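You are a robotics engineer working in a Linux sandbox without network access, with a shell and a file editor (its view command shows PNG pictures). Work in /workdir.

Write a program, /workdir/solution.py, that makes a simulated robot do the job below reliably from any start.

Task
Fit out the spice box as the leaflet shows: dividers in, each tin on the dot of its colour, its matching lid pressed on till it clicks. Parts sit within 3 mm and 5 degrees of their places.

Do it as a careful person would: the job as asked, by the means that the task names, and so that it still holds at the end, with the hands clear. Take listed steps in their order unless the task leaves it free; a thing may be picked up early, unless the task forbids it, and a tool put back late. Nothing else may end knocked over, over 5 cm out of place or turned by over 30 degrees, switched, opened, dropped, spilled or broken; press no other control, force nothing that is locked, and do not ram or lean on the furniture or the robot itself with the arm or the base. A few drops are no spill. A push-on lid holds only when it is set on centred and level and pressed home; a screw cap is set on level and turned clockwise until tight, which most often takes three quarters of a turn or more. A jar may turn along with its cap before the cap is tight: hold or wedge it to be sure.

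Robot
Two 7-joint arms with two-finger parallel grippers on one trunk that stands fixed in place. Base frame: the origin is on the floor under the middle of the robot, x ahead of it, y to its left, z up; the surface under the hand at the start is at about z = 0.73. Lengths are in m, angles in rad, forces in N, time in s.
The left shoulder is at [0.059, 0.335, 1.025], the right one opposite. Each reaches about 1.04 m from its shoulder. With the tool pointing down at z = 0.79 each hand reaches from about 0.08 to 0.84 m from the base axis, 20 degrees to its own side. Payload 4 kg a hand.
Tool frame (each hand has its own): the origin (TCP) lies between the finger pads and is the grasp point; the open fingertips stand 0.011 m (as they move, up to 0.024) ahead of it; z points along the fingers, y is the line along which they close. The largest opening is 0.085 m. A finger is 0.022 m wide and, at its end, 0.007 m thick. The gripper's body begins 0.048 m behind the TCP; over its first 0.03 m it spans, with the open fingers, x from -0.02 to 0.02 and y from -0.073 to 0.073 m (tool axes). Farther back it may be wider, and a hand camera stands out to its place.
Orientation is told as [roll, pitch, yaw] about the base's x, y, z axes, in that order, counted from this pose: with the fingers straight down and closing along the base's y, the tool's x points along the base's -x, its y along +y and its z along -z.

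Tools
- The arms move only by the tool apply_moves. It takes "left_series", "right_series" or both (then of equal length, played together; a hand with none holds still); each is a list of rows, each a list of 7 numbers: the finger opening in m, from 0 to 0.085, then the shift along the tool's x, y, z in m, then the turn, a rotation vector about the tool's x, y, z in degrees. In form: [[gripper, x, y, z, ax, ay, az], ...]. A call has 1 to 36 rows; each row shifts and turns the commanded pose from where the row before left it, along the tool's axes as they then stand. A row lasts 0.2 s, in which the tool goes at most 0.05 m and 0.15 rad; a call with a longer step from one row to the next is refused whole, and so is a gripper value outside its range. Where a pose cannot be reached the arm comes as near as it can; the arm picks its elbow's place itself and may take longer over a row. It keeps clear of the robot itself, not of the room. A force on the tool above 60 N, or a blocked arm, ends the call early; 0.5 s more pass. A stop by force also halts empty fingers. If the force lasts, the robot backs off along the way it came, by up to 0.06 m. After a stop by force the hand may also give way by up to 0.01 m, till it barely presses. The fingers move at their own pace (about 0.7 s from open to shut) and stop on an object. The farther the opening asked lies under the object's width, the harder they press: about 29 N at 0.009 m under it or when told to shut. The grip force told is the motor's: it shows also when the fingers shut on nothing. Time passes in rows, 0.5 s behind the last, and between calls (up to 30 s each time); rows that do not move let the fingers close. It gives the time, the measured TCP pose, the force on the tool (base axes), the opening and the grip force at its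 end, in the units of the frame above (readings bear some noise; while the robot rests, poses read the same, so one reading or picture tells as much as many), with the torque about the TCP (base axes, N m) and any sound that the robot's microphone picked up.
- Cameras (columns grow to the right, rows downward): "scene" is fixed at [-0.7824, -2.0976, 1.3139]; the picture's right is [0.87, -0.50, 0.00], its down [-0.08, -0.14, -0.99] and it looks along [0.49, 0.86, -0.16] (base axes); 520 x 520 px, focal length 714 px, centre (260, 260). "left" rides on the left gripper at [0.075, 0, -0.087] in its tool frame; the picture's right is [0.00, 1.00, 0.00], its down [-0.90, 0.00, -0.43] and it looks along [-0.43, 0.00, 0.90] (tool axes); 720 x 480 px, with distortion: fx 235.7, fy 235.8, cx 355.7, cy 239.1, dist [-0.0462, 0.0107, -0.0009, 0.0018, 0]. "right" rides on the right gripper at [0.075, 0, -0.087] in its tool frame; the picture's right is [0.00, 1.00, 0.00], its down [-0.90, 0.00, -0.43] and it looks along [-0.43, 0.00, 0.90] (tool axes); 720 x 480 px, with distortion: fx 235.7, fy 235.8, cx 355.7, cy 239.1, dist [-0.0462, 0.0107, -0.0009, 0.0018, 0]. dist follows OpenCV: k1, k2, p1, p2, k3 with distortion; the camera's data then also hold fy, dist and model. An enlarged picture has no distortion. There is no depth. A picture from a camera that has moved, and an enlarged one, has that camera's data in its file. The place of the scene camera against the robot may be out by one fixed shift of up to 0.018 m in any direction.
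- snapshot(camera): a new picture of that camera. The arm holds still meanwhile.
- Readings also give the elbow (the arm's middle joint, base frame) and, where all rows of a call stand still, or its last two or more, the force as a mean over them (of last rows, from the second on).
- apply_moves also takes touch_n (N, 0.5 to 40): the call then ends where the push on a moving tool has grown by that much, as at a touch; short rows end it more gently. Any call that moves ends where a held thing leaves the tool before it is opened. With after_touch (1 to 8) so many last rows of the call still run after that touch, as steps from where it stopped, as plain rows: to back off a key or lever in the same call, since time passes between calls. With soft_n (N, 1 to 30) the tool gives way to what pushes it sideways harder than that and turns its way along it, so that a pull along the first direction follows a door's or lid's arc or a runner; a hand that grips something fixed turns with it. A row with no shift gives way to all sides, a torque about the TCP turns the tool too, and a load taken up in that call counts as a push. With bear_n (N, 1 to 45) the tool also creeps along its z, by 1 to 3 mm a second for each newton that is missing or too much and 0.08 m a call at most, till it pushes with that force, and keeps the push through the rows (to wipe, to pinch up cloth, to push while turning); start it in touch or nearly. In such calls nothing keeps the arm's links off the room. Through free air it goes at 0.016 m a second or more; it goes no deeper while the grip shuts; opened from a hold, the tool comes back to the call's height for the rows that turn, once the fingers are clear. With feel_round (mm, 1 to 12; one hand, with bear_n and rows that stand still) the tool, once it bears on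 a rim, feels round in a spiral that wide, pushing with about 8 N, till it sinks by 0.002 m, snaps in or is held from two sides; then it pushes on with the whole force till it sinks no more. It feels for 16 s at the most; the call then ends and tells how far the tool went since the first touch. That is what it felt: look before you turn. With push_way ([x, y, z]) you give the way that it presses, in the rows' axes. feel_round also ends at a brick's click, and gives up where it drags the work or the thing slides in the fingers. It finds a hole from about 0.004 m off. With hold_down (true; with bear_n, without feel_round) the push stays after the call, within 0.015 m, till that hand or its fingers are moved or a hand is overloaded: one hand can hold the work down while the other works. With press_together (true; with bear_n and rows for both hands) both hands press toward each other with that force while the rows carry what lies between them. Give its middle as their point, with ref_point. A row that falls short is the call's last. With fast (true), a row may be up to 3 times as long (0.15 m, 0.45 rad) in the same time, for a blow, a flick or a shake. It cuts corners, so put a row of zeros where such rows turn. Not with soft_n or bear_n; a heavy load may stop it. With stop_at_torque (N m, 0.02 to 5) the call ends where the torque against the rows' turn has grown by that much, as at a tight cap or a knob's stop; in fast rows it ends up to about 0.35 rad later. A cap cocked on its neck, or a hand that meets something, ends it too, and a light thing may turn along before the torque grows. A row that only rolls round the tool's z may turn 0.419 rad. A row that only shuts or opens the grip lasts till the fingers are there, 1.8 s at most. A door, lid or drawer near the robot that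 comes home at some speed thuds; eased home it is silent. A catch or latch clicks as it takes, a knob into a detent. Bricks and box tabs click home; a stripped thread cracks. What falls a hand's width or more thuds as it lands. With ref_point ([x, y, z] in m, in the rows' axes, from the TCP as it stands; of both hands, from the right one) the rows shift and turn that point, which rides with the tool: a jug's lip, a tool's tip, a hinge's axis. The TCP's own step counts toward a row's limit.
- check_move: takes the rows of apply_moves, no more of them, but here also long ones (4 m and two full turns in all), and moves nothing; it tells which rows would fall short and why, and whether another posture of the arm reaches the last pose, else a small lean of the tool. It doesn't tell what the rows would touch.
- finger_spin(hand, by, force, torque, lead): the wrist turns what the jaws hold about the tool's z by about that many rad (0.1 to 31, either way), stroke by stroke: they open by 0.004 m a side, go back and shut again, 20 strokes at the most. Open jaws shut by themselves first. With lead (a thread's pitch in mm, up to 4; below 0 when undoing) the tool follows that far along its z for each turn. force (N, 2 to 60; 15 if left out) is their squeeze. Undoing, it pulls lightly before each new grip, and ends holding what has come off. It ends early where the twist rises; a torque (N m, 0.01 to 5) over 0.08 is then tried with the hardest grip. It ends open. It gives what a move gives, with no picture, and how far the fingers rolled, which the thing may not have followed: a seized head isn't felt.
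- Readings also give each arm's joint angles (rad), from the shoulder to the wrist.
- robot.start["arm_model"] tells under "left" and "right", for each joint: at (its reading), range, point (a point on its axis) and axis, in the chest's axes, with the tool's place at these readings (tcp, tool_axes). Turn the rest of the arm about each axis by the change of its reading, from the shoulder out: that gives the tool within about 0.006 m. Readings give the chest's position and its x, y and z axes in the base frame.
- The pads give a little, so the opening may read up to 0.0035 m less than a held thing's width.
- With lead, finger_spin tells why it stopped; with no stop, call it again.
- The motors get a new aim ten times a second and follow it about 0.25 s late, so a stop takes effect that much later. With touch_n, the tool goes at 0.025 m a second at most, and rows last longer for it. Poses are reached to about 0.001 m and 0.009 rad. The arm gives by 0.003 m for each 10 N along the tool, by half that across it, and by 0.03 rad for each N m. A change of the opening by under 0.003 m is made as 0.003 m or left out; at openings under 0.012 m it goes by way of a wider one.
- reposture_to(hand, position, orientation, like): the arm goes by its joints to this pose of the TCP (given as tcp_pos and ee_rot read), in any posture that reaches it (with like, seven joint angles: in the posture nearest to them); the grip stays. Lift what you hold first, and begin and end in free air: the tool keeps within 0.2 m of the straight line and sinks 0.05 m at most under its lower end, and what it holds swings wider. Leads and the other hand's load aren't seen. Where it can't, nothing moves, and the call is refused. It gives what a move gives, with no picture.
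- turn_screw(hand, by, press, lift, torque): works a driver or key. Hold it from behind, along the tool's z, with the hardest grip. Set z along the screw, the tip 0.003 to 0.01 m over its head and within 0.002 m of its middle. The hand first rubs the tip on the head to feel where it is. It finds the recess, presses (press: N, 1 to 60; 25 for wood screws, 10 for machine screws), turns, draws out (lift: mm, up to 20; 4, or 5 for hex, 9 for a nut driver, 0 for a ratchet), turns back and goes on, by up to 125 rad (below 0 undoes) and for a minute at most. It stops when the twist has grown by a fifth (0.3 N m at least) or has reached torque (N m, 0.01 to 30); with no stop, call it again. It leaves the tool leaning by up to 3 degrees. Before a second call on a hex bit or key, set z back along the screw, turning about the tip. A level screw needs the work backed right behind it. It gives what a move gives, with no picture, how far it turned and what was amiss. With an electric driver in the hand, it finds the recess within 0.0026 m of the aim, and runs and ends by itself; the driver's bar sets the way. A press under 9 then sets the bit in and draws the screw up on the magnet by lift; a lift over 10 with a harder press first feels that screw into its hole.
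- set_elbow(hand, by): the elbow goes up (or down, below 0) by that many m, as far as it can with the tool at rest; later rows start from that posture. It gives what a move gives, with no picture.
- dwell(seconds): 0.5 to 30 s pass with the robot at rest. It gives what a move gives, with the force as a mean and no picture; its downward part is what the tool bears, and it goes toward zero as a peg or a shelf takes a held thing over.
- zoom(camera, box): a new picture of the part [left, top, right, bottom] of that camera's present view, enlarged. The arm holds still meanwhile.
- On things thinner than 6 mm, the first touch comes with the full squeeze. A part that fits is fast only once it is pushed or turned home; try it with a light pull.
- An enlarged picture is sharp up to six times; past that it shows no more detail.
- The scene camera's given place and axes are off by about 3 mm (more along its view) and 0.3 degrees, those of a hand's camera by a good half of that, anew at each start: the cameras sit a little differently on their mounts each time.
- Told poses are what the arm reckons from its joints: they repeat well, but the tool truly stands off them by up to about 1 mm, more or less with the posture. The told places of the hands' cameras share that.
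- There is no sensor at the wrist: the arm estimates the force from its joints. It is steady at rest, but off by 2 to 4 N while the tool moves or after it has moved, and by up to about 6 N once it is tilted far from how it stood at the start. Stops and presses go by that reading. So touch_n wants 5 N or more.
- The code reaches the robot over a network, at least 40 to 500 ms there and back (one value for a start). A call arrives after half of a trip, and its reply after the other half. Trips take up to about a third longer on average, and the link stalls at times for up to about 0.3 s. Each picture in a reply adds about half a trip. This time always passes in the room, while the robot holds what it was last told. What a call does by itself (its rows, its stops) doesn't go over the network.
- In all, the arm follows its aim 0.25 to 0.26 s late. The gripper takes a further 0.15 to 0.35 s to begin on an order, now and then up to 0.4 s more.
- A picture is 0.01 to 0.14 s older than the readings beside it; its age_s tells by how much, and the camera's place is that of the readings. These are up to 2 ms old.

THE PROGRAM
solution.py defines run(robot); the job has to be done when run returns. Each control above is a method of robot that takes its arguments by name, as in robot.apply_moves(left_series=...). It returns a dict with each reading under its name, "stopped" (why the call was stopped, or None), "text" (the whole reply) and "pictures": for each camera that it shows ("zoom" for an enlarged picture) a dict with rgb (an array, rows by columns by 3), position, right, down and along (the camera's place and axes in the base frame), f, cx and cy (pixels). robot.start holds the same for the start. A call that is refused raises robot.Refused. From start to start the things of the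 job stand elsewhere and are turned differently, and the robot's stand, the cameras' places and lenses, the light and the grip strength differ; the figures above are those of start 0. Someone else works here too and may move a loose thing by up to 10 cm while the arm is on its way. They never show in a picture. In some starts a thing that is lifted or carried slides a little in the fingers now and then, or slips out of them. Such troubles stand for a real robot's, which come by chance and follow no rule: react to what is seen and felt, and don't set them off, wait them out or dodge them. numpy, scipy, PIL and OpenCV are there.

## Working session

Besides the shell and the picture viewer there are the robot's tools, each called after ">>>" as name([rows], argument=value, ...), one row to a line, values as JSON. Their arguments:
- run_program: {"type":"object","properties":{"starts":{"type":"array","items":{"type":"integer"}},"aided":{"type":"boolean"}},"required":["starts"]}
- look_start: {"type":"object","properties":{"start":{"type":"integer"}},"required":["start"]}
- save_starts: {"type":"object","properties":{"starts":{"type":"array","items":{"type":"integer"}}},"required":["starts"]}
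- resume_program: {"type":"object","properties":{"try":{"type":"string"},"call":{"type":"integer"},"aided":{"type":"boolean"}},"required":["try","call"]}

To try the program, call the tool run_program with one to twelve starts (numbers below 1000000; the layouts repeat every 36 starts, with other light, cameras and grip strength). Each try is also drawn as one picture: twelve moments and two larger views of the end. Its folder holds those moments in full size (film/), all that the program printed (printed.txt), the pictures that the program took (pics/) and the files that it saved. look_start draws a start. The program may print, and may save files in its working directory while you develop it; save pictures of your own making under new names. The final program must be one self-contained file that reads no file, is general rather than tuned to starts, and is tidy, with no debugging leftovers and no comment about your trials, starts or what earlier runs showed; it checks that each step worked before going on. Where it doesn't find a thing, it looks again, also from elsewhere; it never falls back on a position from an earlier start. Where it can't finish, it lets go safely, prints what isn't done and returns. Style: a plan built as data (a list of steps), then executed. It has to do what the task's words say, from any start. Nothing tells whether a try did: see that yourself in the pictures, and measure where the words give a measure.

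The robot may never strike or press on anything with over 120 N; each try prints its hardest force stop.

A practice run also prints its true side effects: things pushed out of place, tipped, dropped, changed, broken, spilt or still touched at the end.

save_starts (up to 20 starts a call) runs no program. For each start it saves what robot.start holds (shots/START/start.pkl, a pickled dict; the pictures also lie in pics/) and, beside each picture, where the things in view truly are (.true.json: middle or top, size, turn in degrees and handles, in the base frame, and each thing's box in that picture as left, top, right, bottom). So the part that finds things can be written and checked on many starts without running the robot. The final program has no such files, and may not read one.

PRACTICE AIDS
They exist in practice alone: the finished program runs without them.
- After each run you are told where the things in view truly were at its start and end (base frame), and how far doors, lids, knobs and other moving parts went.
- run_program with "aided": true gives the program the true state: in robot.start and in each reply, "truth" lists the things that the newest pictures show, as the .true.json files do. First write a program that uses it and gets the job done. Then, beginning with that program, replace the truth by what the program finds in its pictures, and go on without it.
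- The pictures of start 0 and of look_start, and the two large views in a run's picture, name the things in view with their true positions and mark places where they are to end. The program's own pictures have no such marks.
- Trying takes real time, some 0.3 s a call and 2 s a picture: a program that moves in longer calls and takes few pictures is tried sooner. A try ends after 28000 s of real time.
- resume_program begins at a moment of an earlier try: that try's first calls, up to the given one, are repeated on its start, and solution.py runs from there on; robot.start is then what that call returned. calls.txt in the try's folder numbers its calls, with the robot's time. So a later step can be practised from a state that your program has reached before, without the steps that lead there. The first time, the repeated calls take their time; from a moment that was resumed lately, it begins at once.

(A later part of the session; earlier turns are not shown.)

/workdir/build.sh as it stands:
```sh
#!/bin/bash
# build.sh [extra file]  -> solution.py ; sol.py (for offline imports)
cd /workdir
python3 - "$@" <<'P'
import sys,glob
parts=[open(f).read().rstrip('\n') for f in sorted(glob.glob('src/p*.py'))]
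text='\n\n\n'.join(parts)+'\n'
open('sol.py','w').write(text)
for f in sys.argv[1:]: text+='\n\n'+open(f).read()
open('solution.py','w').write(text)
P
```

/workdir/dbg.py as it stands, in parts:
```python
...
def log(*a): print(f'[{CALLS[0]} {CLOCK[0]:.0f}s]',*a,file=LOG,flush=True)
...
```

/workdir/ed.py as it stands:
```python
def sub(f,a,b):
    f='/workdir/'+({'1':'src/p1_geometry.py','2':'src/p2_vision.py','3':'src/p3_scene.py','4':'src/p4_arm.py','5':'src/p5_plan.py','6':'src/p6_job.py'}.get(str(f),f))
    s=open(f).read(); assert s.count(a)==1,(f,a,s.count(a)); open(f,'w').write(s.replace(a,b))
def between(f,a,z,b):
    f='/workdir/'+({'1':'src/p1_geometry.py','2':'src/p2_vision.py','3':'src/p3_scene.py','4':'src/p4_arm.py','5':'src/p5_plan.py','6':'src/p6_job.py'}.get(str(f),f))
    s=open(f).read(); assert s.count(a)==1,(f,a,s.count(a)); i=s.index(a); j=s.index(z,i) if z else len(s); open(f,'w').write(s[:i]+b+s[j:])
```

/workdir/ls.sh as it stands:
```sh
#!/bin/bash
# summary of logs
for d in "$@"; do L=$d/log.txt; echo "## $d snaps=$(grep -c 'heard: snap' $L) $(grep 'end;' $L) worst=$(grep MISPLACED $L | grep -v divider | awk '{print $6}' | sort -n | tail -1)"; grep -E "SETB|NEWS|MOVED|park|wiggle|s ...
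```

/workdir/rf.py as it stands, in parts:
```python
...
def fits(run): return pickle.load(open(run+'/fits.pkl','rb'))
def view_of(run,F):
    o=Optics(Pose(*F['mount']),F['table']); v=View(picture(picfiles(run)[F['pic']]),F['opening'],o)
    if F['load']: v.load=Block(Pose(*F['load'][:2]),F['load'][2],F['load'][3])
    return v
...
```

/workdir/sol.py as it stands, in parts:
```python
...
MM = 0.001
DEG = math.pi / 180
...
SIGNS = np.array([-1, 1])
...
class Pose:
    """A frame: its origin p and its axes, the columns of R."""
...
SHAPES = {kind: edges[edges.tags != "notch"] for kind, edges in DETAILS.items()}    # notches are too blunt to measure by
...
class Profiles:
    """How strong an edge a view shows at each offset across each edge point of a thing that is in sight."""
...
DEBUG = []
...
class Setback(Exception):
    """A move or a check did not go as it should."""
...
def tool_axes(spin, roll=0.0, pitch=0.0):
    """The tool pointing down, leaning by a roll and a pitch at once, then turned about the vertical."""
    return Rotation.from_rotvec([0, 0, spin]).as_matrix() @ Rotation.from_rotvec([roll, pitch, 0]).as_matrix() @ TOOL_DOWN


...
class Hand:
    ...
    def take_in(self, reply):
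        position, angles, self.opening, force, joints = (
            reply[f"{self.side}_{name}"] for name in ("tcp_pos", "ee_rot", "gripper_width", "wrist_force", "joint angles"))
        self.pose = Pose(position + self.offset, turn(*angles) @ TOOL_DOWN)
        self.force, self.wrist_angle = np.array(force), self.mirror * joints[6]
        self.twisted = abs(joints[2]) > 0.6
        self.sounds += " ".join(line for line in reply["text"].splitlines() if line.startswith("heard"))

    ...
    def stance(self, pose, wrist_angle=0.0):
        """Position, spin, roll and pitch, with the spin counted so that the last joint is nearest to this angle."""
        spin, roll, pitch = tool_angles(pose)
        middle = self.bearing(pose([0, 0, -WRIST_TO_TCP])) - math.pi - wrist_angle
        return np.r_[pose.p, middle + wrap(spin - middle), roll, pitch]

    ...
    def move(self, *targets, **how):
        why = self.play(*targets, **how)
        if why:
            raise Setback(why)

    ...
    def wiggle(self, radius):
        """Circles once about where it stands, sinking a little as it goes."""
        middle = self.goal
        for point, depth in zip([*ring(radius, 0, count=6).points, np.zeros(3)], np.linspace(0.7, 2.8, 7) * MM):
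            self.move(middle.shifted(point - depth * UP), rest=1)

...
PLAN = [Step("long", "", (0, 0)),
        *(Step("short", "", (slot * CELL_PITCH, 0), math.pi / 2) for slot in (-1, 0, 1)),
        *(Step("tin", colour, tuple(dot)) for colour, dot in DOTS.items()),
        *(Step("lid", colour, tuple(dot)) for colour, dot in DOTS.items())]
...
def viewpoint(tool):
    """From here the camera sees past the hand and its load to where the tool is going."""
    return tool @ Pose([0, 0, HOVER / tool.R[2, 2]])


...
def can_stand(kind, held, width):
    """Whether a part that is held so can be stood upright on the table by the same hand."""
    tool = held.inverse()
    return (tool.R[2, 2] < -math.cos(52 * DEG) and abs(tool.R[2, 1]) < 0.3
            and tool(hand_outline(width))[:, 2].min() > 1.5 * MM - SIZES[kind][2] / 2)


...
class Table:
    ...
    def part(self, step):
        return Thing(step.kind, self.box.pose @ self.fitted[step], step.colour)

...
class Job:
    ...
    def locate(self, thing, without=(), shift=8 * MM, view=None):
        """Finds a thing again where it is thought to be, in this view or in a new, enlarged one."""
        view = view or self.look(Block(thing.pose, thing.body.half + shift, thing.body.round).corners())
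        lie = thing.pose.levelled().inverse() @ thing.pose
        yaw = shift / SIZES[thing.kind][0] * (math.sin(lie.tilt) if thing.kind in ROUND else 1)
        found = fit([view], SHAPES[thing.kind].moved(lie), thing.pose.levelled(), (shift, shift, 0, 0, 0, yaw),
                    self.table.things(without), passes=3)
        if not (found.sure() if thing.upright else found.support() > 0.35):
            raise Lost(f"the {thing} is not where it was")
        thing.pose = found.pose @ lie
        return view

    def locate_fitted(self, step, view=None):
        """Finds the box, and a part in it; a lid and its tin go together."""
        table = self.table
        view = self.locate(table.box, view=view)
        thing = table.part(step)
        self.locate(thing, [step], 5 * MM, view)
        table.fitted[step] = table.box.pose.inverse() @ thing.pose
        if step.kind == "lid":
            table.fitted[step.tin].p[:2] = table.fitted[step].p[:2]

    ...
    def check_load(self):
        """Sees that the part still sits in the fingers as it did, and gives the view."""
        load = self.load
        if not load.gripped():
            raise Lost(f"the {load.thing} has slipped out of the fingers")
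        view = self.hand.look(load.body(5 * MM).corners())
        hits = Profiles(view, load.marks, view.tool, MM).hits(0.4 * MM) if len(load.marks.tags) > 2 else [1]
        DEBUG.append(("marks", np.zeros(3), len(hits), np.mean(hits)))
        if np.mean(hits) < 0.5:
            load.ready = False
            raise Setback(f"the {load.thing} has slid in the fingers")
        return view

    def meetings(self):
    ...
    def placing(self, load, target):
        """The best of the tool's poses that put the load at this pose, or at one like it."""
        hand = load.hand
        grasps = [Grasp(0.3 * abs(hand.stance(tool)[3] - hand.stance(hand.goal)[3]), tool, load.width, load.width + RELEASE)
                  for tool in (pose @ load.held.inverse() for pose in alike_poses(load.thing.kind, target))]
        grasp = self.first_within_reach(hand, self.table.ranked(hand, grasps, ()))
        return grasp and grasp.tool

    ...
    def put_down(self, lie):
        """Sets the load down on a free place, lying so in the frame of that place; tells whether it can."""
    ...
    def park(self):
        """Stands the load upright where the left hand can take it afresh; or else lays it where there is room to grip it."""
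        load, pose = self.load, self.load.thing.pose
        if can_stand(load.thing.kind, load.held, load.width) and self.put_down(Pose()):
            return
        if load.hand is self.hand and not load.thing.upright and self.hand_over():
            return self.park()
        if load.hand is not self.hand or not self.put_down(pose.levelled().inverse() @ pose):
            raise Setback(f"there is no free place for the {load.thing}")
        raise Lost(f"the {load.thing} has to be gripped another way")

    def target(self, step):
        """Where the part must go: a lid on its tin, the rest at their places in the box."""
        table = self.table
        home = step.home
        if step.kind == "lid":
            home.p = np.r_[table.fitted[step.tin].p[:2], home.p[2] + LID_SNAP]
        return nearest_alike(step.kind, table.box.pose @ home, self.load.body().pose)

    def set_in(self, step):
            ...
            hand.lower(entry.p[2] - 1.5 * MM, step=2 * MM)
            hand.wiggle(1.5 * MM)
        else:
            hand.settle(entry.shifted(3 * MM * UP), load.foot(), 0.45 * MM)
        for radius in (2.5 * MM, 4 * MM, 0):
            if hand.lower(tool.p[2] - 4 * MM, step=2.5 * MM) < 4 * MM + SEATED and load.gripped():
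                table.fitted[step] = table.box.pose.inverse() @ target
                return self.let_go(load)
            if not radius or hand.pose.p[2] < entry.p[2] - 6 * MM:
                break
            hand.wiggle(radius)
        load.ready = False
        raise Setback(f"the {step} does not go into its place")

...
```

```bash
cd /workdir; python3 - <<'P'
from ed import *
sub(6,'''    def locate_fitted(self, step, view=None):
        """Finds the box, and a part in it; a lid and its tin go together."""
        table = self.table
        view = self.locate(table.box, view=view)
        thing = table.part(step)
        self.locate(thing, [step], 5 * MM, view)
''','''    def locate_fitted(self, step):
        """Finds the box, and a part in it; a lid and its tin go together."""
        table = self.table
        self.locate(table.box)
        thing = table.part(step)
        self.locate(thing, [step], 5 * MM)
''')
sub(6,'''        thing.pose = found.pose @ lie
        return view
''','''        thing.pose = found.pose @ lie
''')
sub(6,'''        hits = Profiles(view, load.marks, view.tool, MM).hits(0.4 * MM) if len(load.marks.tags) > 2 else [1]
        DEBUG.append(("marks", np.zeros(3), len(hits), np.mean(hits)))
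        if np.mean(hits) < 0.5:
            load.ready = False
            raise Setback(f"the {load.thing} has slid in the fingers")
        return view
''','''        for end in SIGNS:
            marks = load.marks[np.sign(load.marks.points[:, 0] - load.held.p[0]) == end]
            hits = Profiles(view, marks, view.tool, MM).hits(0.4 * MM)
            DEBUG.append(("marks", np.zeros(3), len(hits), np.mean(hits) if len(hits) else 9))
            if len(hits) > 3 and np.mean(hits) < 0.4:
                load.ready = False
                raise Setback(f"the {load.thing} has slid in the fingers")
        return view
''')
sub(6,'''            if not radius or hand.pose.p[2] < entry.p[2] - 6 * MM:
                break
            hand.wiggle(radius)
''','''            if radius:
                hand.wiggle(radius if hand.pose.p[2] > entry.p[2] - 6 * MM else 1.5 * MM)
''')
sub(6,'''        if can_stand(load.thing.kind, load.held, load.width) and self.put_down(Pose()):''','''        if (load.thing.upright or can_stand(load.thing.kind, load.held, load.width)) and self.put_down(Pose()):''')
P
cat > x6.py <<'P'
# experiment: the fingers are opened on purpose during some carries, to practise the recovery
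_set_in=Job.set_in; DROPS={}; RNG=[None]
def _dropping(job,step):
    hand,load=job.hand,job.load; rng=RNG[0]
    if DROPS.pop(step,None) is None: return _set_in(job,step)
    tool=job.placing(load,job.target(step)) or hand.goal
    f=rng.uniform(0.2,1.1); a,b=hand.stance(hand.goal,hand.wrist_angle),hand.stance(viewpoint(tool))
    lean=rng.normal(0,8*DEG,2)
    def at(f):
        s=a+(b-a)*f; return Pose(s[:3],tool_axes(s[3],s[4]+lean[0],s[5]+lean[1]))
    hand.move(at(max(f-.35,0)),rest=1)
    rows=hand.rows([at(f+.1)],.03)
    for r in rows: r[0]=min(load.width+.012,.085)
    while len(rows)<5: rows.append([rows[0][0],0,0,0,0,0,0])
    hand.take_in(hand.robot.apply_moves(left_series=rows)); hand.goal=hand.pose
    log('DROPPED',step,f'{f:.2f}',hand.pose.p*1000)
    raise Setback('injected drop')
Job.set_in=_dropping
_run=run
def run(robot):
    seed=int(abs(robot.start['left_tcp_pos'][0])*1e4+abs(robot.start['right_tcp_pos'][1])*1e5); rng=RNG[0]=np.random.default_rng(seed+SALT)
    for lo,hi,n in ((0,4,1),(4,12,2),(12,20,2)):
        for k in rng.choice(np.arange(lo,hi),n,replace=False): DROPS[PLAN[k]]=1
    _run(robot)
SALT=0
P
sed -i 's/SETB|NEWS|MOVED|park|wiggle|shift|hand_over|found False/SETB|NEWS|MOVED|park|shift|hand_over|found False|DROPPED|inspected|wiggle 0.00[24]/' ls.sh
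./build.sh dbg.py x6.py; python3 -c "
from sol import *
import pickle
e=SHAPES['tin'][np.zeros(len(SHAPES['tin'].tags),bool)]
from rf import *
F=fits('runs/026_start14')[20]; v=view_of('runs/026_start14',F)
print(Profiles(v,e,Pose(),MM).hits())"
```

```text
[]
```

>>> run_program(starts=[17,19,20,21,24,26], aided=true)

```text
start 17: the program ran to its end; ended at 1627 s after 1155 calls; force stops 0; side effects: none; picture: runs/027_start17/film.png
truly, at the start (base frame, m): spice box middle [0.459, 0.335, 0.754], turned 106.0 degrees; long divider middle [0.664, 0.289, 0.754], turned -94.0 degrees; short divider middle [0.73, 0.653, 0.746], turned -176.0 degrees; short divider middle [0.698, 0.212, 0.754], turned -94.0 degrees; short divider middle [0.595, 0.328, 0.746], turned 71.0 degrees; red tin middle [0.507, 0.68, 0.759], turned 132.0 degrees; yellow tin middle [0.587, 0.695, 0.759], turned -119.0 degrees; green tin middle [0.336, 0.617, 0.759], turned 84.0 degrees; blue tin middle [0.367, 0.535, 0.759], turned 41.0 degrees; orange tin middle [0.61, 0.465, 0.759], turned 0.0 degrees; black tin middle [0.546, 0.537, 0.759], turned -45.0 degrees; white tin middle [0.613, 0.589, 0.759], turned 0.0 degrees; purple tin middle [0.74, 0.473, 0.759], turned -40.0 degrees; red lid middle [0.478, -0.015, 0.737], turned 65.0 degrees; yellow lid middle [0.723, 0.087, 0.737], turned 177.0 degrees; green lid middle [0.405, 0.1, 0.737], turned -89.0 degrees
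truly, at the end (base frame, m): spice box middle [0.459, 0.335, 0.754], turned 106.0 degrees; long divider middle [0.459, 0.335, 0.762], turned 106.0 degrees; short divider middle [0.459, 0.335, 0.762], turned -164.0 degrees; short divider middle [0.442, 0.391, 0.762], turned -164.0 degrees; short divider middle [0.475, 0.28, 0.762], turned 16.0 degrees; red tin middle [0.455, 0.243, 0.775], turned 57.0 degrees; yellow tin middle [0.44, 0.299, 0.775], turned -177.0 degrees; green tin middle [0.423, 0.355, 0.775], turned 10.0 degrees; blue tin middle [0.408, 0.411, 0.775], turned 43.0 degrees; orange tin middle [0.511, 0.259, 0.775], turned -44.0 degrees; black tin middle [0.496, 0.316, 0.775], turned -122.0 degrees; white tin middle [0.478, 0.371, 0.775], turned -36.0 degrees; red lid middle [0.455, 0.243, 0.801], turned 81.0 degrees; yellow lid middle [0.44, 0.299, 0.801], turned -107.0 degrees; green lid middle [0.423, 0.355, 0.801], turned -88.0 degrees; blue lid middle [0.408, 0.411, 0.801], turned 34.0 degrees
short divider: injected drop
white tin: injected drop
black tin: injected drop
blue lid: injected drop
orange lid: injected drop

start 19: the program ran to its end; ended at 2093 s after 1355 calls; force stops 0; side effects: none; picture: runs/027_start19/film.png
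truly, at the start (base frame, m): spice box middle [0.538, 0.396, 0.754], turned -95.0 degrees; long divider middle [0.657, 0.393, 0.754], turned -90.0 degrees; short divider middle [0.722, 0.639, 0.746], turned -17.0 degrees; short divider middle [0.697, 0.318, 0.754], turned -90.0 degrees; short divider middle [0.737, 0.392, 0.754], turned -90.0 degrees; red tin middle [0.355, 0.61, 0.759], turned -28.0 degrees; yellow tin middle [0.315, 0.726, 0.759], turned -45.0 degrees; green tin middle [0.374, 0.344, 0.759], turned 23.0 degrees; blue tin middle [0.435, 0.597, 0.759], turned -138.0 degrees; orange tin middle [0.608, 0.582, 0.759], turned -172.0 degrees; black tin middle [0.668, 0.725, 0.759], turned 163.0 degrees; white tin middle [0.512, 0.711, 0.759], turned 151.0 degrees; purple tin middle [0.527, 0.622, 0.759], turned 9.0 degrees; red lid middle [0.342, 0.245, 0.737], turned -168.0 degrees; yellow lid middle [0.549, 0.108, 0.737], turned -2.0 degrees; green lid middle [0.655, 0.177, 0.737], turned -85.0 degrees
truly, at the end (base frame, m): spice box middle [0.538, 0.396, 0.754], turned -95.0 degrees; long divider middle [0.537, 0.396, 0.762], turned 85.0 degrees; short divider middle [0.532, 0.338, 0.762], turned -5.0 degrees; short divider middle [0.543, 0.453, 0.762], turned -5.0 degrees; short divider middle [0.538, 0.395, 0.762], turned 175.0 degrees; red tin middle [0.575, 0.48, 0.775], turned -33.0 degrees; yellow tin middle [0.569, 0.422, 0.775], turned -17.0 degrees; green tin middle [0.565, 0.365, 0.775], turned 63.0 degrees; blue tin middle [0.558, 0.305, 0.775], turned -175.0 degrees; orange tin middle [0.518, 0.485, 0.775], turned 124.0 degrees; black tin middle [0.511, 0.427, 0.775], turned 172.0 degrees; white tin middle [0.506, 0.369, 0.775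], turned 146.0 degrees; purple tin middle [0.501, 0.312, 0.775], turned -126.0 degrees; red lid middle [0.575, 0.48, 0.801], turned -113.0 degrees; yellow lid middle [0.569, 0.422, 0.801], turned -15.0 degrees; green lid middle [0.565, 0.365, 0.801], turned -30.0 degrees
long divider: the long divider has slid in the fingers
short divider: injected drop
blue tin: the blue tin has slid in the fingers
yellow tin: the yellow tin does not go into its place
purple tin: injected drop
purple tin: the purple tin is not where it was
orange tin: injected drop
blue lid: injected drop
white lid: injected drop

start 20: the program ran to its end; ended at 2632 s after 1395 calls; force stops 0; side effects: none; picture: runs/027_start20/film.png
truly, at the start (base frame, m): spice box middle [0.561, 0.3, 0.754], turned -90.0 degrees; long divider middle [0.665, 0.319, 0.754], turned -88.0 degrees; short divider middle [0.698, 0.516, 0.746], turned -103.0 degrees; short divider middle [0.575, 0.027, 0.746], turned 89.0 degrees; short divider middle [0.745, 0.322, 0.754], turned -88.0 degrees; red tin middle [0.762, 0.662, 0.759], turned 107.0 degrees; yellow tin middle [0.59, 0.598, 0.759], turned -73.0 degrees; green tin middle [0.46, 0.491, 0.759], turned -27.0 degrees; blue tin middle [0.549, 0.71, 0.759], turned 95.0 degrees; orange tin middle [0.568, 0.484, 0.759], turned 90.0 degrees; black tin middle [0.424, 0.611, 0.759], turned -62.0 degrees; white tin middle [0.345, 0.679, 0.759], turned -9.0 degrees; purple tin middle [0.638, 0.665, 0.759], turned 163.0 degrees; red lid middle [0.522, 0.091, 0.737], turned -26.0 degrees; yellow lid middle [0.697, 0.092, 0.737], turned -79.0 degrees; green lid middle [0.35, 0.233, 0.737], turned -66.0 degrees
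truly, at the end (base frame, m): spice box middle [0.561, 0.3, 0.754], turned -90.0 degrees; long divider middle [0.561, 0.3, 0.762], turned 90.0 degrees; short divider middle [0.561, 0.3, 0.762], turned -180.0 degrees; short divider middle [0.561, 0.358, 0.762], turned -180.0 degrees; short divider middle [0.561, 0.242, 0.762], turned 180.0 degrees; blue tin middle [0.591, 0.212, 0.775], turned 26.0 degrees; orange tin middle [0.533, 0.387, 0.775], turned 5.0 degrees; black tin middle [0.534, 0.329, 0.775], turned -62.0 degrees; white tin middle [0.533, 0.271, 0.775], turned -10.0 degrees; purple tin middle [0.533, 0.213, 0.775], turned 133.0 degrees; red lid middle [0.591, 0.386, 0.802], turned -29.0 degrees; yellow lid middle [0.591, 0.329, 0.801], turned -19.0 degrees; green lid middle [0.59, 0.27, 0.801], turned -6.0 degrees; blue lid middle [0.591, 0.212, 0.802], turned -36.0 degrees; orange lid middle [0.533, 0.387, 0.801], turned -116.0 degrees; black lid middle [0.534, 0.329, 0.801], turned 119.0 degrees
long divider: injected drop
long divider: the long divider has slid in the fingers
blue tin: the blue tin does not go into its place
red tin: injected drop
red tin: stopped in row 1 (left hand): the held thing left the tool; the commanded pose is now the measured one
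orange tin: injected drop
blue lid: injected drop
black lid: injected drop
orange lid: the orange lid has slid in the fingers

start 21: the program ran to its end; ended at 2962 s after 1740 calls; force stops 0; side effects: none; picture: runs/027_start21/film.png
truly, at the start (base frame, m): spice box middle [0.569, 0.309, 0.754], turned -96.0 degrees; long divider middle [0.681, 0.3, 0.754], turned -90.0 degrees; short divider middle [0.721, 0.374, 0.754], turned -90.0 degrees; short divider middle [0.721, 0.226, 0.754], turned -90.0 degrees; short divider middle [0.743, 0.505, 0.746], turned 93.0 degrees; red tin middle [0.394, 0.39, 0.759], turned 99.0 degrees; yellow tin middle [0.531, 0.753, 0.759], turned -93.0 degrees; green tin middle [0.37, 0.618, 0.759], turned -13.0 degrees; blue tin middle [0.513, 0.597, 0.759], turned -64.0 degrees; orange tin middle [0.658, 0.517, 0.759], turned 155.0 degrees; black tin middle [0.637, 0.66, 0.759], turned -141.0 degrees; white tin middle [0.425, 0.527, 0.759], turned -146.0 degrees; purple tin middle [0.754, 0.607, 0.759], turned 80.0 degrees; red lid middle [0.4, 0.124, 0.737], turned -170.0 degrees; yellow lid middle [0.711, 0.107, 0.737], turned -79.0 degrees; green lid middle [0.428, 0.31, 0.737], turned -120.0 degrees
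truly, at the end (base frame, m): spice box middle [0.569, 0.309, 0.754], turned -96.0 degrees; long divider middle [0.569, 0.308, 0.762], turned -96.0 degrees; short divider middle [0.575, 0.366, 0.762], turned 174.0 degrees; short divider middle [0.569, 0.309, 0.762], turned -6.0 degrees; short divider middle [0.563, 0.25, 0.762], turned 174.0 degrees; red tin middle [0.607, 0.393, 0.775], turned 123.0 degrees; yellow tin middle [0.602, 0.335, 0.775], turned -99.0 degrees; green tin middle [0.595, 0.277, 0.775], turned -92.0 degrees; blue tin middle [0.59, 0.219, 0.775], turned -88.0 degrees; orange tin middle [0.549, 0.4, 0.775], turned 136.0 degrees; white tin middle [0.538, 0.283, 0.775], turned -142.0 degrees; purple tin middle [0.532, 0.225, 0.775], turned 119.0 degrees; red lid middle [0.607, 0.393, 0.801], turned -101.0 degrees; yellow lid middle [0.602, 0.335, 0.801], turned -115.0 degrees; green lid middle [0.595, 0.277, 0.801], turned -171.0 degrees; blue lid middle [0.59, 0.219, 0.801], turned 121.0 degrees
short divider: injected drop
green tin: the green tin has slid in the fingers
purple tin: injected drop
white tin: the white tin is not where it was
orange tin: injected drop
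purple lid: injected drop
orange lid: injected drop
orange lid: the orange lid is nowhere in sight
orange lid: the orange lid is nowhere in sight
orange lid: the orange lid is nowhere in sight
orange lid: the orange lid is nowhere in sight
orange lid: the orange lid is nowhere in sight
orange lid: the orange lid is nowhere in sight
orange lid: the orange lid is nowhere in sight
orange lid: the orange lid is nowhere in sight
orange lid: the orange lid is nowhere in sight
Not done: orange lid

start 24: the program did not end by itself; ended at 729 s after 436 calls; force stops 0; side effects: sb cross2 is still touched; picture: runs/027_start24/film.png
truly, at the start (base frame, m): spice box middle [0.564, 0.297, 0.754], turned -90.0 degrees; long divider middle [0.681, 0.3, 0.754], turned -90.0 degrees; short divider middle [0.656, 0.129, 0.746], turned -176.0 degrees; short divider middle [0.721, 0.226, 0.754], turned -90.0 degrees; short divider middle [0.734, 0.555, 0.746], turned -75.0 degrees; red tin middle [0.359, 0.496, 0.759], turned 114.0 degrees; yellow tin middle [0.564, 0.664, 0.759], turned -147.0 degrees; green tin middle [0.572, 0.756, 0.759], turned -84.0 degrees; blue tin middle [0.658, 0.664, 0.759], turned -148.0 degrees; orange tin middle [0.658, 0.49, 0.759], turned 151.0 degrees; black tin middle [0.485, 0.532, 0.759], turned -32.0 degrees; white tin middle [0.329, 0.366, 0.759], turned -95.0 degrees; purple tin middle [0.559, 0.545, 0.759], turned -23.0 degrees; red lid middle [0.523, -0.017, 0.737], turned 24.0 degrees; yellow lid middle [0.459, 0.128, 0.737], turned 89.0 degrees; green lid middle [0.603, 0.012, 0.737], turned -102.0 degrees
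truly, at the end (base frame, m): spice box middle [0.348, 0.272, 0.781], turned -48.0 degrees; long divider middle [0.349, 0.271, 0.789], turned -48.0 degrees; short divider middle [0.312, 0.313, 0.802], turned -138.0 degrees; short divider middle [0.349, 0.271, 0.789], turned 42.0 degrees; short divider middle [0.183, 0.297, 0.892], turned 59.0 degrees; red tin middle [0.359, 0.496, 0.759], turned 114.0 degrees; yellow tin middle [0.564, 0.664, 0.759], turned -147.0 degrees; green tin middle [0.572, 0.756, 0.759], turned -84.0 degrees; blue tin middle [0.658, 0.664, 0.759], turned -148.0 degrees; orange tin middle [0.658, 0.49, 0.759], turned 151.0 degrees; black tin middle [0.485, 0.532, 0.759], turned -32.0 degrees; white tin middle [0.209, 0.337, 0.759], turned -81.0 degrees; purple tin middle [0.559, 0.545, 0.759], turned -23.0 degrees; red lid middle [0.523, -0.017, 0.737], turned 24.0 degrees; yellow lid middle [0.459, 0.128, 0.737], turned 89.0 degrees; green lid middle [0.603, 0.012, 0.737], turned -102.0 degrees
short divider: injected drop
short divider: the short divider does not go into its place
short divider: the short divider could not be set down

start 26: the program ran to its end; ended at 2313 s after 1495 calls; force stops 0; side effects: none; picture: runs/027_start26/film.png
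truly, at the start (base frame, m): spice box middle [0.525, 0.284, 0.754], turned -91.0 degrees; long divider middle [0.37, 0.254, 0.746], turned -100.0 degrees; short divider middle [0.633, 0.464, 0.746], turned -179.0 degrees; short divider middle [0.465, 0.109, 0.746], turned -19.0 degrees; short divider middle [0.754, 0.289, 0.754], turned -87.0 degrees; red tin middle [0.583, 0.654, 0.759], turned 69.0 degrees; yellow tin middle [0.305, 0.599, 0.759], turned -138.0 degrees; green tin middle [0.543, 0.581, 0.759], turned -139.0 degrees; blue tin middle [0.41, 0.732, 0.759], turned 15.0 degrees; orange tin middle [0.759, 0.563, 0.759], turned -60.0 degrees; black tin middle [0.354, 0.465, 0.759], turned 157.0 degrees; white tin middle [0.524, 0.495, 0.759], turned 134.0 degrees; purple tin middle [0.656, 0.677, 0.759], turned -91.0 degrees; red lid middle [0.565, 0.041, 0.737], turned -110.0 degrees; yellow lid middle [0.724, -0.089, 0.737], turned -126.0 degrees; green lid middle [0.644, 0.102, 0.737], turned 96.0 degrees
truly, at the end (base frame, m): spice box middle [0.525, 0.284, 0.754], turned -91.0 degrees; long divider middle [0.525, 0.284, 0.762], turned 89.0 degrees; short divider middle [0.526, 0.342, 0.762], turned 179.0 degrees; short divider middle [0.525, 0.284, 0.762], turned 179.0 degrees; red tin middle [0.557, 0.37, 0.775], turned 82.0 degrees; yellow tin middle [0.554, 0.313, 0.775], turned -139.0 degrees; orange tin middle [0.498, 0.372, 0.775], turned -16.0 degrees; black tin middle [0.497, 0.314, 0.775], turned 170.0 degrees; white tin middle [0.496, 0.256, 0.775], turned 62.0 degrees; red lid middle [0.557, 0.371, 0.801], turned -36.0 degrees; yellow lid middle [0.554, 0.313, 0.801], turned -143.0 degrees; orange lid middle [0.498, 0.372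, 0.801], turned -84.0 degrees; black lid middle [0.497, 0.314, 0.801], turned -13.0 degrees; white lid middle [0.496, 0.256, 0.801], turned 78.0 degrees; noodle bowl middle [0.531, -0.305, 0.744], turned -90.0 degrees; noodle press base middle [0.568, -0.52, 0.818], turned -90.0 degrees
long divider: the long divider has slid in the fingers
long divider: stopped in row 2 (left hand): the held thing left the tool; the commanded pose is now the measured one
short divider: injected drop
blue tin: the blue tin has slid in the fingers
green tin: injected drop
green tin: stopped in row 12 (right hand): the held thing left the tool; the commanded pose is now the measured one
white tin: injected drop
blue lid: injected drop
green lid: the green lid has slid in the fingers
purple lid: injected drop
black lid: stopped in row 4 (left hand): the held thing left the tool; the commanded pose is now the measured one
orange lid: the orange lid has slid in the fingers
```

```bash
cd /workdir; tail -5 runs/027_start24/printed.txt; tail -5 runs/027_start24/calls.txt | cut -c1-200; awk '/does not go into/{f=1} f' runs/027_start24/log.txt | head -0; grep -n "does not go into" runs/027_start24/log.txt | head -1; grep -B32 -A22 -m1 "does not go into" runs/027_start24/log.txt | grep -v cand | cut -c1-200
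```

```text
short divider: injected drop
short divider: the short divider does not go into its place
short divider: the short divider could not be set down
432 721.2 s zoom
433 725.2 s apply_moves
434 725.3 s zoom
435 728.9 s apply_moves
436 728.9 s zoom
211:[350 580s] SETBACK Setback the short divider does not go into its place
[290 503s]    grip 48 -> 47.9
[293 508s]    unwind left [-0.71  0.54 -0.9   1.93 -0.5   0.83  0.25] -> [-0.54  0.19 -0.14  1.74  0.03  1.22 -0.13]
[293 508s]    park short divider
[294 508s]    choice right 1 cost 0.2 at [569.7   84.02 769.47] ang [-157.5    0.     0. ] open 16 [ 0.14  0.62 -0.37  1.77 -0.91  0.64  0.04]
[296 518s]    lower to 764 left=8.3 went=66.6 drift=[-0.5  0. ] F=[-0.5 -0.4  2.7] w=7.9/0.0
[297 520s]    grip 16 -> 15.8
[301 530s]    unwind right [ 0.67  0.95 -0.04  0.59  0.03  1.6  -0.3 ] -> [-0.46 -0.12 -0.08  1.86 -0.01  1.41  1.95]
[301 530s]    put_down True 0
[302 530s]    choice left 36 cost 0.5 at [539.67  71.58 769.47] ang [-157.5    0.     0. ] open 24 [-0.53  0.19 -0.14  1.74  0.03  1.22 -0.13]
[304 534s]    fit locate short pic93 d=[ 0.13 -0.17  0.  ] r=[ 0.   0.  -0.1] sup=0.85 top=0.98 end=0.50 n=62
[306 536s]    settle n=2 err=0.60 dz=4.8
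[307 539s]    lower to 769 left=-0.5 went=60.3 drift=[-0.4  0.7] F=[0.2 2.3 0.6] w=24.1/24.0
[308 539s]    fit locate short pic94 d=[ 0.91 -0.43  0.  ] r=[ 0.    0.   -0.04] sup=0.98 top=0.98 end=1.00 n=62
[309 541s]    grip -4 -> 7.9
[310 541s]       TRUE held short divider off(tool) [0.81 0.72 0.  ] tilt 0/0.0 yaw -158.0/22.5
[310 541s]    fit take short pic95 d=[ 0.05 -0.05 -0.56] r=[-0.    0.01 -0.  ] sup=0.95 top=1.00 end=0.86 n=42
[313 543s]    choice left 1 cost 0.1 at [539.28 239.71 785.56] ang [179.49   0.     0.  ] open 16 [ 0.34  0.74 -0.27  1.39  0.21  1.04 -1.04]
[315 545s]       TRUE held short divider off(tool) [1.04 0.68 1.8 ] tilt 4/0.2 yaw 180.0/-0.5
[315 545s]    fit locate box pic96 d=[0.12 0.22 0.  ] r=[ 0.    0.   -0.07] sup=0.99 top=1.00 end=1.00 n=469
[317 546s]       TRUE held short divider off(tool) [0.56 0.29 4.54] tilt 7/0.2 yaw 180.0/-0.5
[317 546s]    marks 3 0.00 pic 97
[317 546s]    marks 0 9.00 pic 97
[317 546s]    fit set_in short pic97 d=[-0.13 -0.09  0.06] r=[-0.  -0.   0.2] sup=1.00 top=1.00 end=1.00 n=41
[317 546s]    fit locate box pic97 d=[ 0.22 -0.32  0.  ] r=[0.   0.   0.06] sup=1.00 top=1.00 end=1.00 n=347
[325 554s]    settle n=8 err=0.36 dz=0.3
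[326 555s]    lower to 816 left=-0.9 went=2.7 drift=[ 0.5 -0.1] F=[1.1 1.7 0.9] w=7.9/0.0
[326 555s]    wiggle 0.0015
[334 563s]    lower to 782 left=28.8 went=2.4 drift=[-0.4  0.3] F=[ 1.   3.4 -1.5] w=7.9/0.0
[334 563s]    wiggle 0.0015
[342 571s]    lower to 782 left=25.1 went=3.6 drift=[-1.  -0.2] F=[ 0.1  1.6 -4.3] w=7.9/0.0
[342 571s]    wiggle 0.0015
[350 580s]    lower to 782 left=19.4 went=6.2 drift=[-1.2  0.2] F=[-0.1  1.2 -3.3] w=7.9/0.0
[350 580s] SETBACK Setback the short divider does not go into its place
[353 585s] == short divider
[353 585s]    park short divider
[354 585s]    choice left 2 cost 1.0 at [383.51 223.75 769.56] ang [-135.2    0.     0. ] open 16 [-0.06  0.57 -0.39  1.54  0.23  1.07 -0.37]
[356 589s]    lower to 765 left=68.6 went=8.9 drift=[0.8 0.1] F=[ 0.4  1.9 -1.6] w=7.9/0.0
[356 589s] SETBACK Lost the short divider could not be set down
[359 593s] survey from pic 98
[361 596s]       TRUE held short divider off(tool) [0.12 0.67 2.01] tilt 3/0.6 yaw -90.0/90.2
[361 596s]       TRUE MOVED spice box [0.564, 0.297, 0.754]->[0.348, 0.272, 0.781] tilt 13 yaw -90.0->-48.0
[361 596s]       TRUE MOVED white tin [0.329, 0.366, 0.759]->[0.209, 0.337, 0.759] tilt 0 yaw -95.0->-81.0
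[363 598s]       TRUE held short divider off(tool) [0.18 0.52 1.85] tilt 3/0.6 yaw -90.0/90.2
[365 600s]       TRUE held short divider off(tool) [0.34 0.89 1.46] tilt 24/25.3 yaw -88.0/92.5
[367 602s]       TRUE held short divider off(tool) [-0.    0.97  2.43] tilt 11/11.2 yaw -90.0/90.7
[369 604s]       TRUE held short divider off(tool) [-0.33  1.22  1.32] tilt 3/1.0 yaw -90.0/90.5
[371 606s]       TRUE held short divider off(tool) [-0.06  0.39  1.94] tilt 3/0.7 yaw -90.0/90.4
[373 608s]       TRUE held short divider off(tool) [0.32 1.06 1.41] tilt 3/0.7 yaw -90.0/90.4
[375 610s]       TRUE held short divider off(tool) [-0.03  0.44  1.76] tilt 3/0.7 yaw -90.0/90.4
[377 612s]       TRUE held short divider off(tool) [0.22 0.85 2.27] tilt 8/7.5 yaw -90.0/90.2
[379 614s]       TRUE held short divider off(tool) [0.16 0.96 2.26] tilt 15/13.6 yaw -91.0/89.7
[381 616s]       TRUE held short divider off(tool) [-0.25  0.81  1.72] tilt 3/0.9 yaw -90.0/90.4
[383 618s]       TRUE held short divider off(tool) [-0.78  0.86  2.21] tilt 3/0.8 yaw -90.0/90.4
[385 620s]       TRUE held short divider off(tool) [-1.07  0.44  4.4 ] tilt 7/0.8 yaw -90.0/90.4
[387 622s]       TRUE held short divider off(tool) [-0.53  1.01  4.99] tilt 13/7.6 yaw -91.0/89.9
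```

View /workdir/runs/027_start24/film.png

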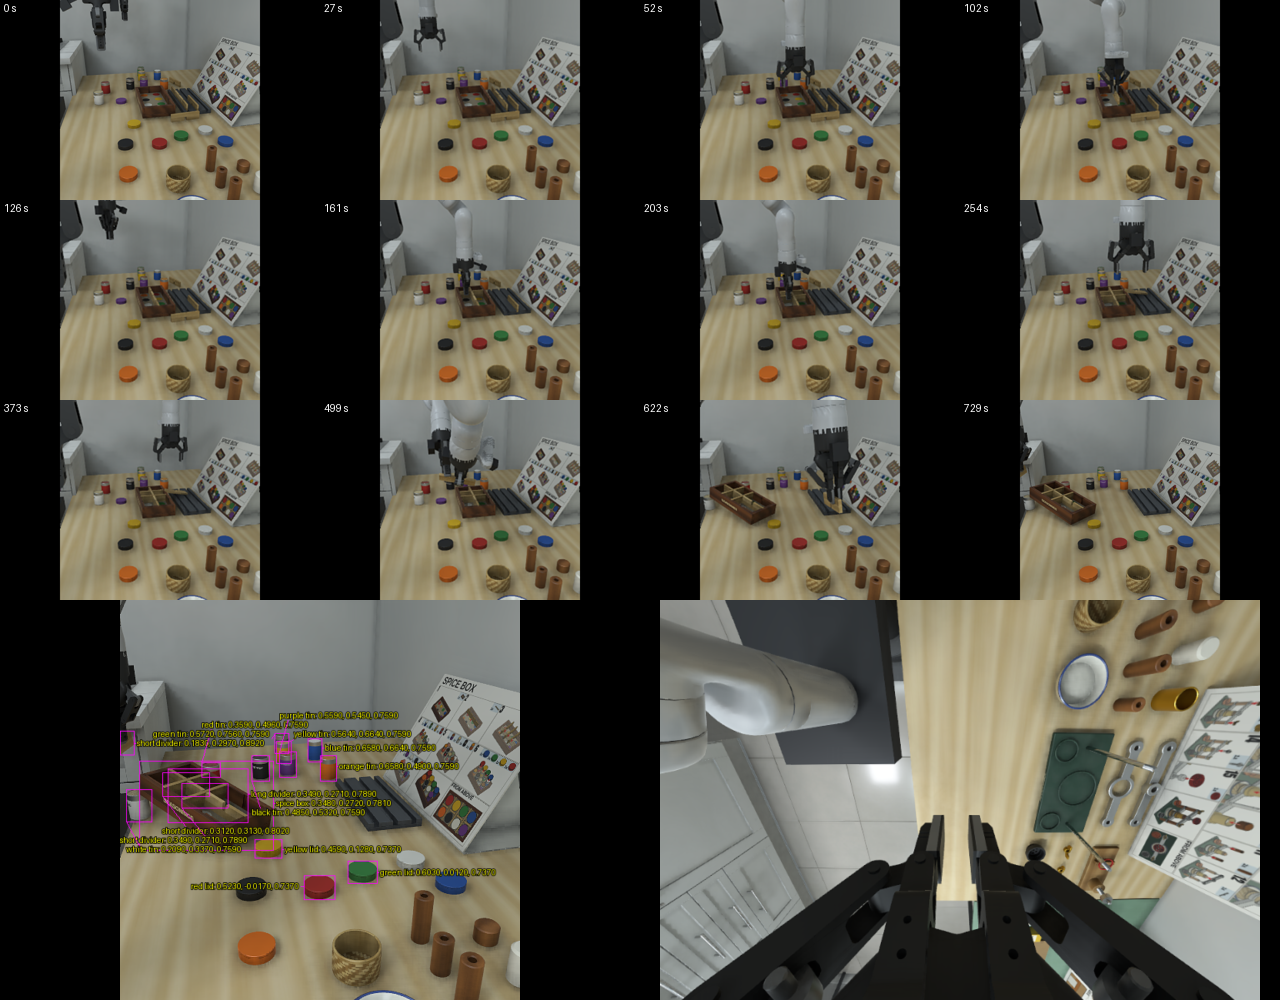

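```bash
cd /workdir; grep -v cand runs/027_start24/log.txt | grep -v "TRUE held" | tail -14 | cut -c1-220; ls runs/027_start24; for d in runs/027*; do tail -1 $d/log.txt | cut -c1-100; done; N=40 W=170 ./ls.sh runs/027_start21 runs/027_start20
```

```text
[353 585s]    park short divider
[354 585s]    choice left 2 cost 1.0 at [383.51 223.75 769.56] ang [-135.2    0.     0. ] open 16 [-0.06  0.57 -0.39  1.54  0.23  1.07 -0.37]
[356 589s]    lower to 765 left=68.6 went=8.9 drift=[0.8 0.1] F=[ 0.4  1.9 -1.6] w=7.9/0.0
[356 589s] SETBACK Lost the short divider could not be set down
[359 593s] survey from pic 98
[361 596s]       TRUE MOVED spice box [0.564, 0.297, 0.754]->[0.348, 0.272, 0.781] tilt 13 yaw -90.0->-48.0
[361 596s]       TRUE MOVED white tin [0.329, 0.366, 0.759]->[0.209, 0.337, 0.759] tilt 0 yaw -95.0->-81.0
[389 624s]    fit <genexpr> box pic112 d=[-4.36 -0.73 11.02] r=[0.   0.   1.14] sup=0.46 top=0.69 end=0.30 n=396
[389 624s]    fit <genexpr> box pic112 d=[-1.34  0.68 10.93] r=[0.   0.   0.42] sup=0.35 top=0.43 end=0.43 n=401
[419 665s]    fit <genexpr> box pic127 d=[-4.36 -0.55 10.95] r=[0.   0.   0.93] sup=0.51 top=0.67 end=0.48 n=419
[419 665s] found False 15 box [345.81 269.94 754.  ] rpy[  0.     0.   -47.52] mount [ 1.2   3.74 -2.41] rpy[-0.03  0.02  0.01] table [4.84 0.24 0.08]
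[419 665s]     blul(731,-50) redl(522,-17) grel(602,13) purl(425,361) yell(458,128) blal(418,1) whil(696,30) oral(414,-137) blat(484,532) blut(657,665) orat(657,490) redt(358,497) gret(571,757) purt(558,546) yelt(563,664
[436 729s]    inspected white tin [207.85 338.14 760.67] 0.07 -> None ['0.43', '-0.06'] pic 135
[436 729s]    inspected white tin [327.27 365.8  759.  ] 0.16 -> None [] pic 135
calls.txt
film
film.png
log.txt
pics
printed.txt
solution.py
[1155 1627s] end; real 1170 pics 349
[1355 2093s] end; real 1337 pics 400
[1395 2631s] end; real 1553 pics 412
[1740 2962s] end; real 2327 pics 631
[436 729s]    inspected white tin [327.27 365.8  759.  ] 0.16 -> None [] pic 135
[1495 2313s] end; real 1532 pics 447
## runs/027_start21 snaps=7 [1740 2962s] end; real 2327 pics 631 worst=0.92
[132 188s] DROPPED short divider 1.01 [525.52 323.21 884.73]
[132 188s] SETBACK Setback injected drop
[165 226s] found False 17 box [568.18 309.54 754.  ] rpy[  0.     0.   -95.73] mount [-2.26  1.92 -2.23] rpy[ 0.06  0.   -0.  ] table [5.14 0.38 0.07]
[195 282s] found False 15 box [568.22 309.77 754.  ] rpy[  0.     0.   -95.71] mount [-2.26  1.92 -2.23] rpy[ 0.06  0.   -0.  ] table [5.17 0.37 0.07]
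[203 322s]    inspected short divider [543.22 313.97 859.31] 0.16 -> [579.34 300.29 782.78] tilt 88 ['0.66'] pic 71
[212 354s]    inspected blue tin [512.03 597.36 759.  ] 0.16 -> [512.48 597.36 759.  ] tilt 0 ['0.56'] pic 75
[221 384s]    inspected orange tin [656.74 517.04 759.  ] 0.16 -> None ['0.40'] pic 79
[230 436s]    inspected orange tin [656.83 517.86 757.77] 0.07 -> [657.05 517.75 759.  ] tilt 0 ['0.77'] pic 83
[241 462s]    park short divider
[241 462s]    hand_over short divider
[251 490s]    park short divider
[376 644s] SETBACK Setback the green tin has slid in the fingers
[379 648s]    park green tin
[470 759s] DROPPED purple tin 0.49 [606.3  382.94 900.29]
[470 759s] SETBACK Setback injected drop
[475 767s]       TRUE MOVED orange tin [0.658, 0.517, 0.759]->[0.655, 0.516, 0.759] tilt 0 yaw 155.0->153.0
[503 796s] found False 11 box [568.39 309.6  754.  ] rpy[  0.     0.   -95.73] mount [-2.26  1.92 -2.23] rpy[ 0.06  0.   -0.  ] table [5.14 0.37 0.07]
[533 843s] found False 10 box [568.42 309.75 754.  ] rpy[  0.     0.   -95.72] mount [-2.26  1.92 -2.23] rpy[ 0.06  0.   -0.  ] table [5.18 0.37 0.07]
[550 915s]    inspected purple tin [750.61 520.74 751.62] 0.07 -> [750.55 520.81 752.07] tilt 90 ['0.61', '0.66'] pic 173
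[550 915s]    inspected purple tin [601.   388.15 869.55] 0.16 -> [750.55 520.81 752.07] tilt 90 [] pic 173
[559 947s]    inspected orange tin [657.05 517.75 759.  ] 0.16 -> None ['0.38'] pic 177
[568 998s]    inspected orange tin [653.89 516.89 759.8 ] 0.07 -> [654.24 516.83 759.  ] tilt 0 ['0.77'] pic 181
[579 1027s]    park purple tin
[579 1027s]    hand_over purple tin
[589 1053s]    park purple tin
[600 1079s]       TRUE MOVED purple tin [0.751, 0.52, 0.751]->[0.461, 0.022, 0.759] tilt 0 yaw 132.0->95.0
[628 1112s]       TRUE MOVED white tin [0.425, 0.527, 0.759]->[0.33, 0.544, 0.759] tilt 0 yaw -146.0->-150.0
[628 1112s] SETBACK Lost the white tin is not where it was
[668 1175s]    inspected white tin [328.15 544.93 759.  ] 0.07 -> [329.46 544.38 759.  ] tilt 0 ['0.79'] pic 211
[731 1259s] DROPPED orange tin 0.83 [555.77 407.16 906.15]
[731 1259s] SETBACK Setback injected drop
[764 1295s] found False 8 box [568.34 309.51 754.  ] rpy[  0.     0.   -95.72] mount [-2.26  1.92 -2.23] rpy[ 0.06  0.   -0.  ] table [5.16 0.37 0.07]
[794 1341s] found False 8 box [568.4 309.6 754. ] rpy[  0.    0.  -95.7] mount [-2.26  1.92 -2.23] rpy[ 0.06  0.   -0.  ] table [5.2  0.37 0.07]
[811 1402s]    inspected orange tin [601.01 528.8  751.65] 0.07 -> [601.13 528.82 751.61] tilt 89 ['0.48', '0.50'] pic 266
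[811 1402s]    inspected orange tin [563.79 416.19 876.2 ] 0.16 -> [601.13 528.82 751.61] tilt 89 [] pic 266
[821 1433s]    park orange tin
[821 1433s]    hand_over orange tin
[831 1458s]    park orange tin
[842 1482s]       TRUE MOVED orange tin [0.602, 0.528, 0.751]->[0.459, 0.021, 0.759] tilt 0 yaw -177.0->52.0
[1023 1693s]    NEWS apply_moves ['heard: thud']
## runs/027_start20 snaps=8 [1395 2631s] end; real 1553 pics 412 worst=1.85
[57 120s] DROPPED long divider 0.57 [595.32 278.3  883.38]
[57 120s] SETBACK Setback injected drop
[90 173s] found False 19 box [559.84 300.61 754.  ] rpy[  0.    0.  -89.9] mount [ 1.32  1.46 -1.44] rpy[-0.02  0.03  0.01] table [5.08 0.32 0.08]
[120 251s] found False 19 box [560.07 300.92 754.  ] rpy[  0.     0.   -89.84] mount [ 1.32  1.46 -1.44] rpy[-0.02  0.03  0.01] table [5.1  0.31 0.08]
[128 301s]    inspected long divider [591.35 307.84 860.05] 0.16 -> [577.2  309.65 767.1 ] tilt 90 ['0.71'] pic 57
[139 339s]    park long divider
[139 339s]    hand_over long divider
[150 374s]    park long divider
[173 425s] SETBACK Setback the long divider has slid in the fingers
[176 430s]    park long divider
[368 732s] SETBACK Setback the blue tin does not go into its place
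[371 737s]    park blue tin
[464 885s] DROPPED red tin 1.04 [536.37 318.81 910.49]
[464 885s] SETBACK Setback injected drop
[467 891s]       TRUE MOVED orange tin [0.568, 0.484, 0.759]->[0.566, 0.485, 0.759] tilt 0 yaw 90.0->90.0
[495 931s] found False 12 box [560.08 300.81 754.  ] rpy[  0.     0.   -89.83] mount [ 1.32  1.46 -1.44] rpy[-0.02  0.03  0.01] table [5.08 0.31 0.08]
[525 990s] found False 12 box [560.37 300.87 754.  ] rpy[  0.     0.   -89.78] mount [ 1.32  1.46 -1.44] rpy[-0.02  0.03  0.01] table [5.11 0.31 0.08]
[542 1059s]    inspected red tin [670.21 489.76 751.46] 0.07 -> [670.37 489.43 751.19] tilt 91 ['0.57', '0.67'] pic 159
[542 1059s]    inspected red tin [537.69 320.46 879.48] 0.16 -> [670.37 489.43 751.19] tilt 91 [] pic 159
[552 1092s]    park red tin
[552 1092s]    hand_over red tin
[555 1094s]    NEWS apply_moves ['stopped in row 1 (left hand): the held thing left the tool; the commanded pose is now the measured one']
[555 1094s] SETBACK Setback stopped in row 1 (left hand): the held thing left the tool; the commanded pose is now the measured one
[560 1101s]       TRUE MOVED red tin [0.671, 0.489, 0.751]->[0.682, 0.472, 0.762] tilt 60 yaw -14.0->-117.0
[588 1142s] found False 12 box [560.01 300.72 754.  ] rpy[  0.     0.   -89.85] mount [ 1.32  1.46 -1.44] rpy[-0.02  0.03  0.01] table [5.07 0.31 0.08]
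[618 1201s] found False 12 box [560.34 300.86 754.  ] rpy[  0.    0.  -89.8] mount [ 1.32  1.46 -1.44] rpy[-0.02  0.03  0.01] table [5.11 0.31 0.08]
[626 1233s]    inspected red tin [661.65 485.96 851.39] 0.16 -> None ['0.39'] pic 195
[635 1288s]    inspected red tin [680.77 472.54 762.4 ] 0.07 -> [680.3  472.25 762.16] tilt 60 ['0.57'] pic 199
[644 1317s]    park red tin
[655 1348s]       TRUE MOVED red tin [0.682, 0.472, 0.762]->[0.642, 0.539, 0.759] tilt 0 yaw -117.0->-9.0
[768 1522s] DROPPED orange tin 0.64 [540.45 413.37 902.97]
[768 1522s] SETBACK Setback injected drop
[801 1570s] found False 8 box [560.23 300.5  754.  ] rpy[  0.     0.   -89.84] mount [ 1.32  1.46 -1.44] rpy[-0.02  0.03  0.01] table [5.08 0.31 0.08]
[831 1628s] found False 8 box [560.38 300.84 754.  ] rpy[  0.     0.   -89.82] mount [ 1.32  1.46 -1.44] rpy[-0.02  0.03  0.01] table [5.13 0.31 0.08]
[839 1661s]    inspected orange tin [543.58 418.08 871.37] 0.16 -> [565.22 461.23 750.84] tilt 92 ['0.63'] pic 266
[850 1700s]    park orange tin
[850 1700s]    hand_over orange tin
[860 1729s]    park orange tin
[871 1757s]       TRUE MOVED orange tin [0.566, 0.46, 0.751]->[0.439, 0.04, 0.759] tilt 0 yaw -176.0->19.0
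[907 1812s] DROPPED blue lid 0.72 [555.06 197.5  908.71]
```

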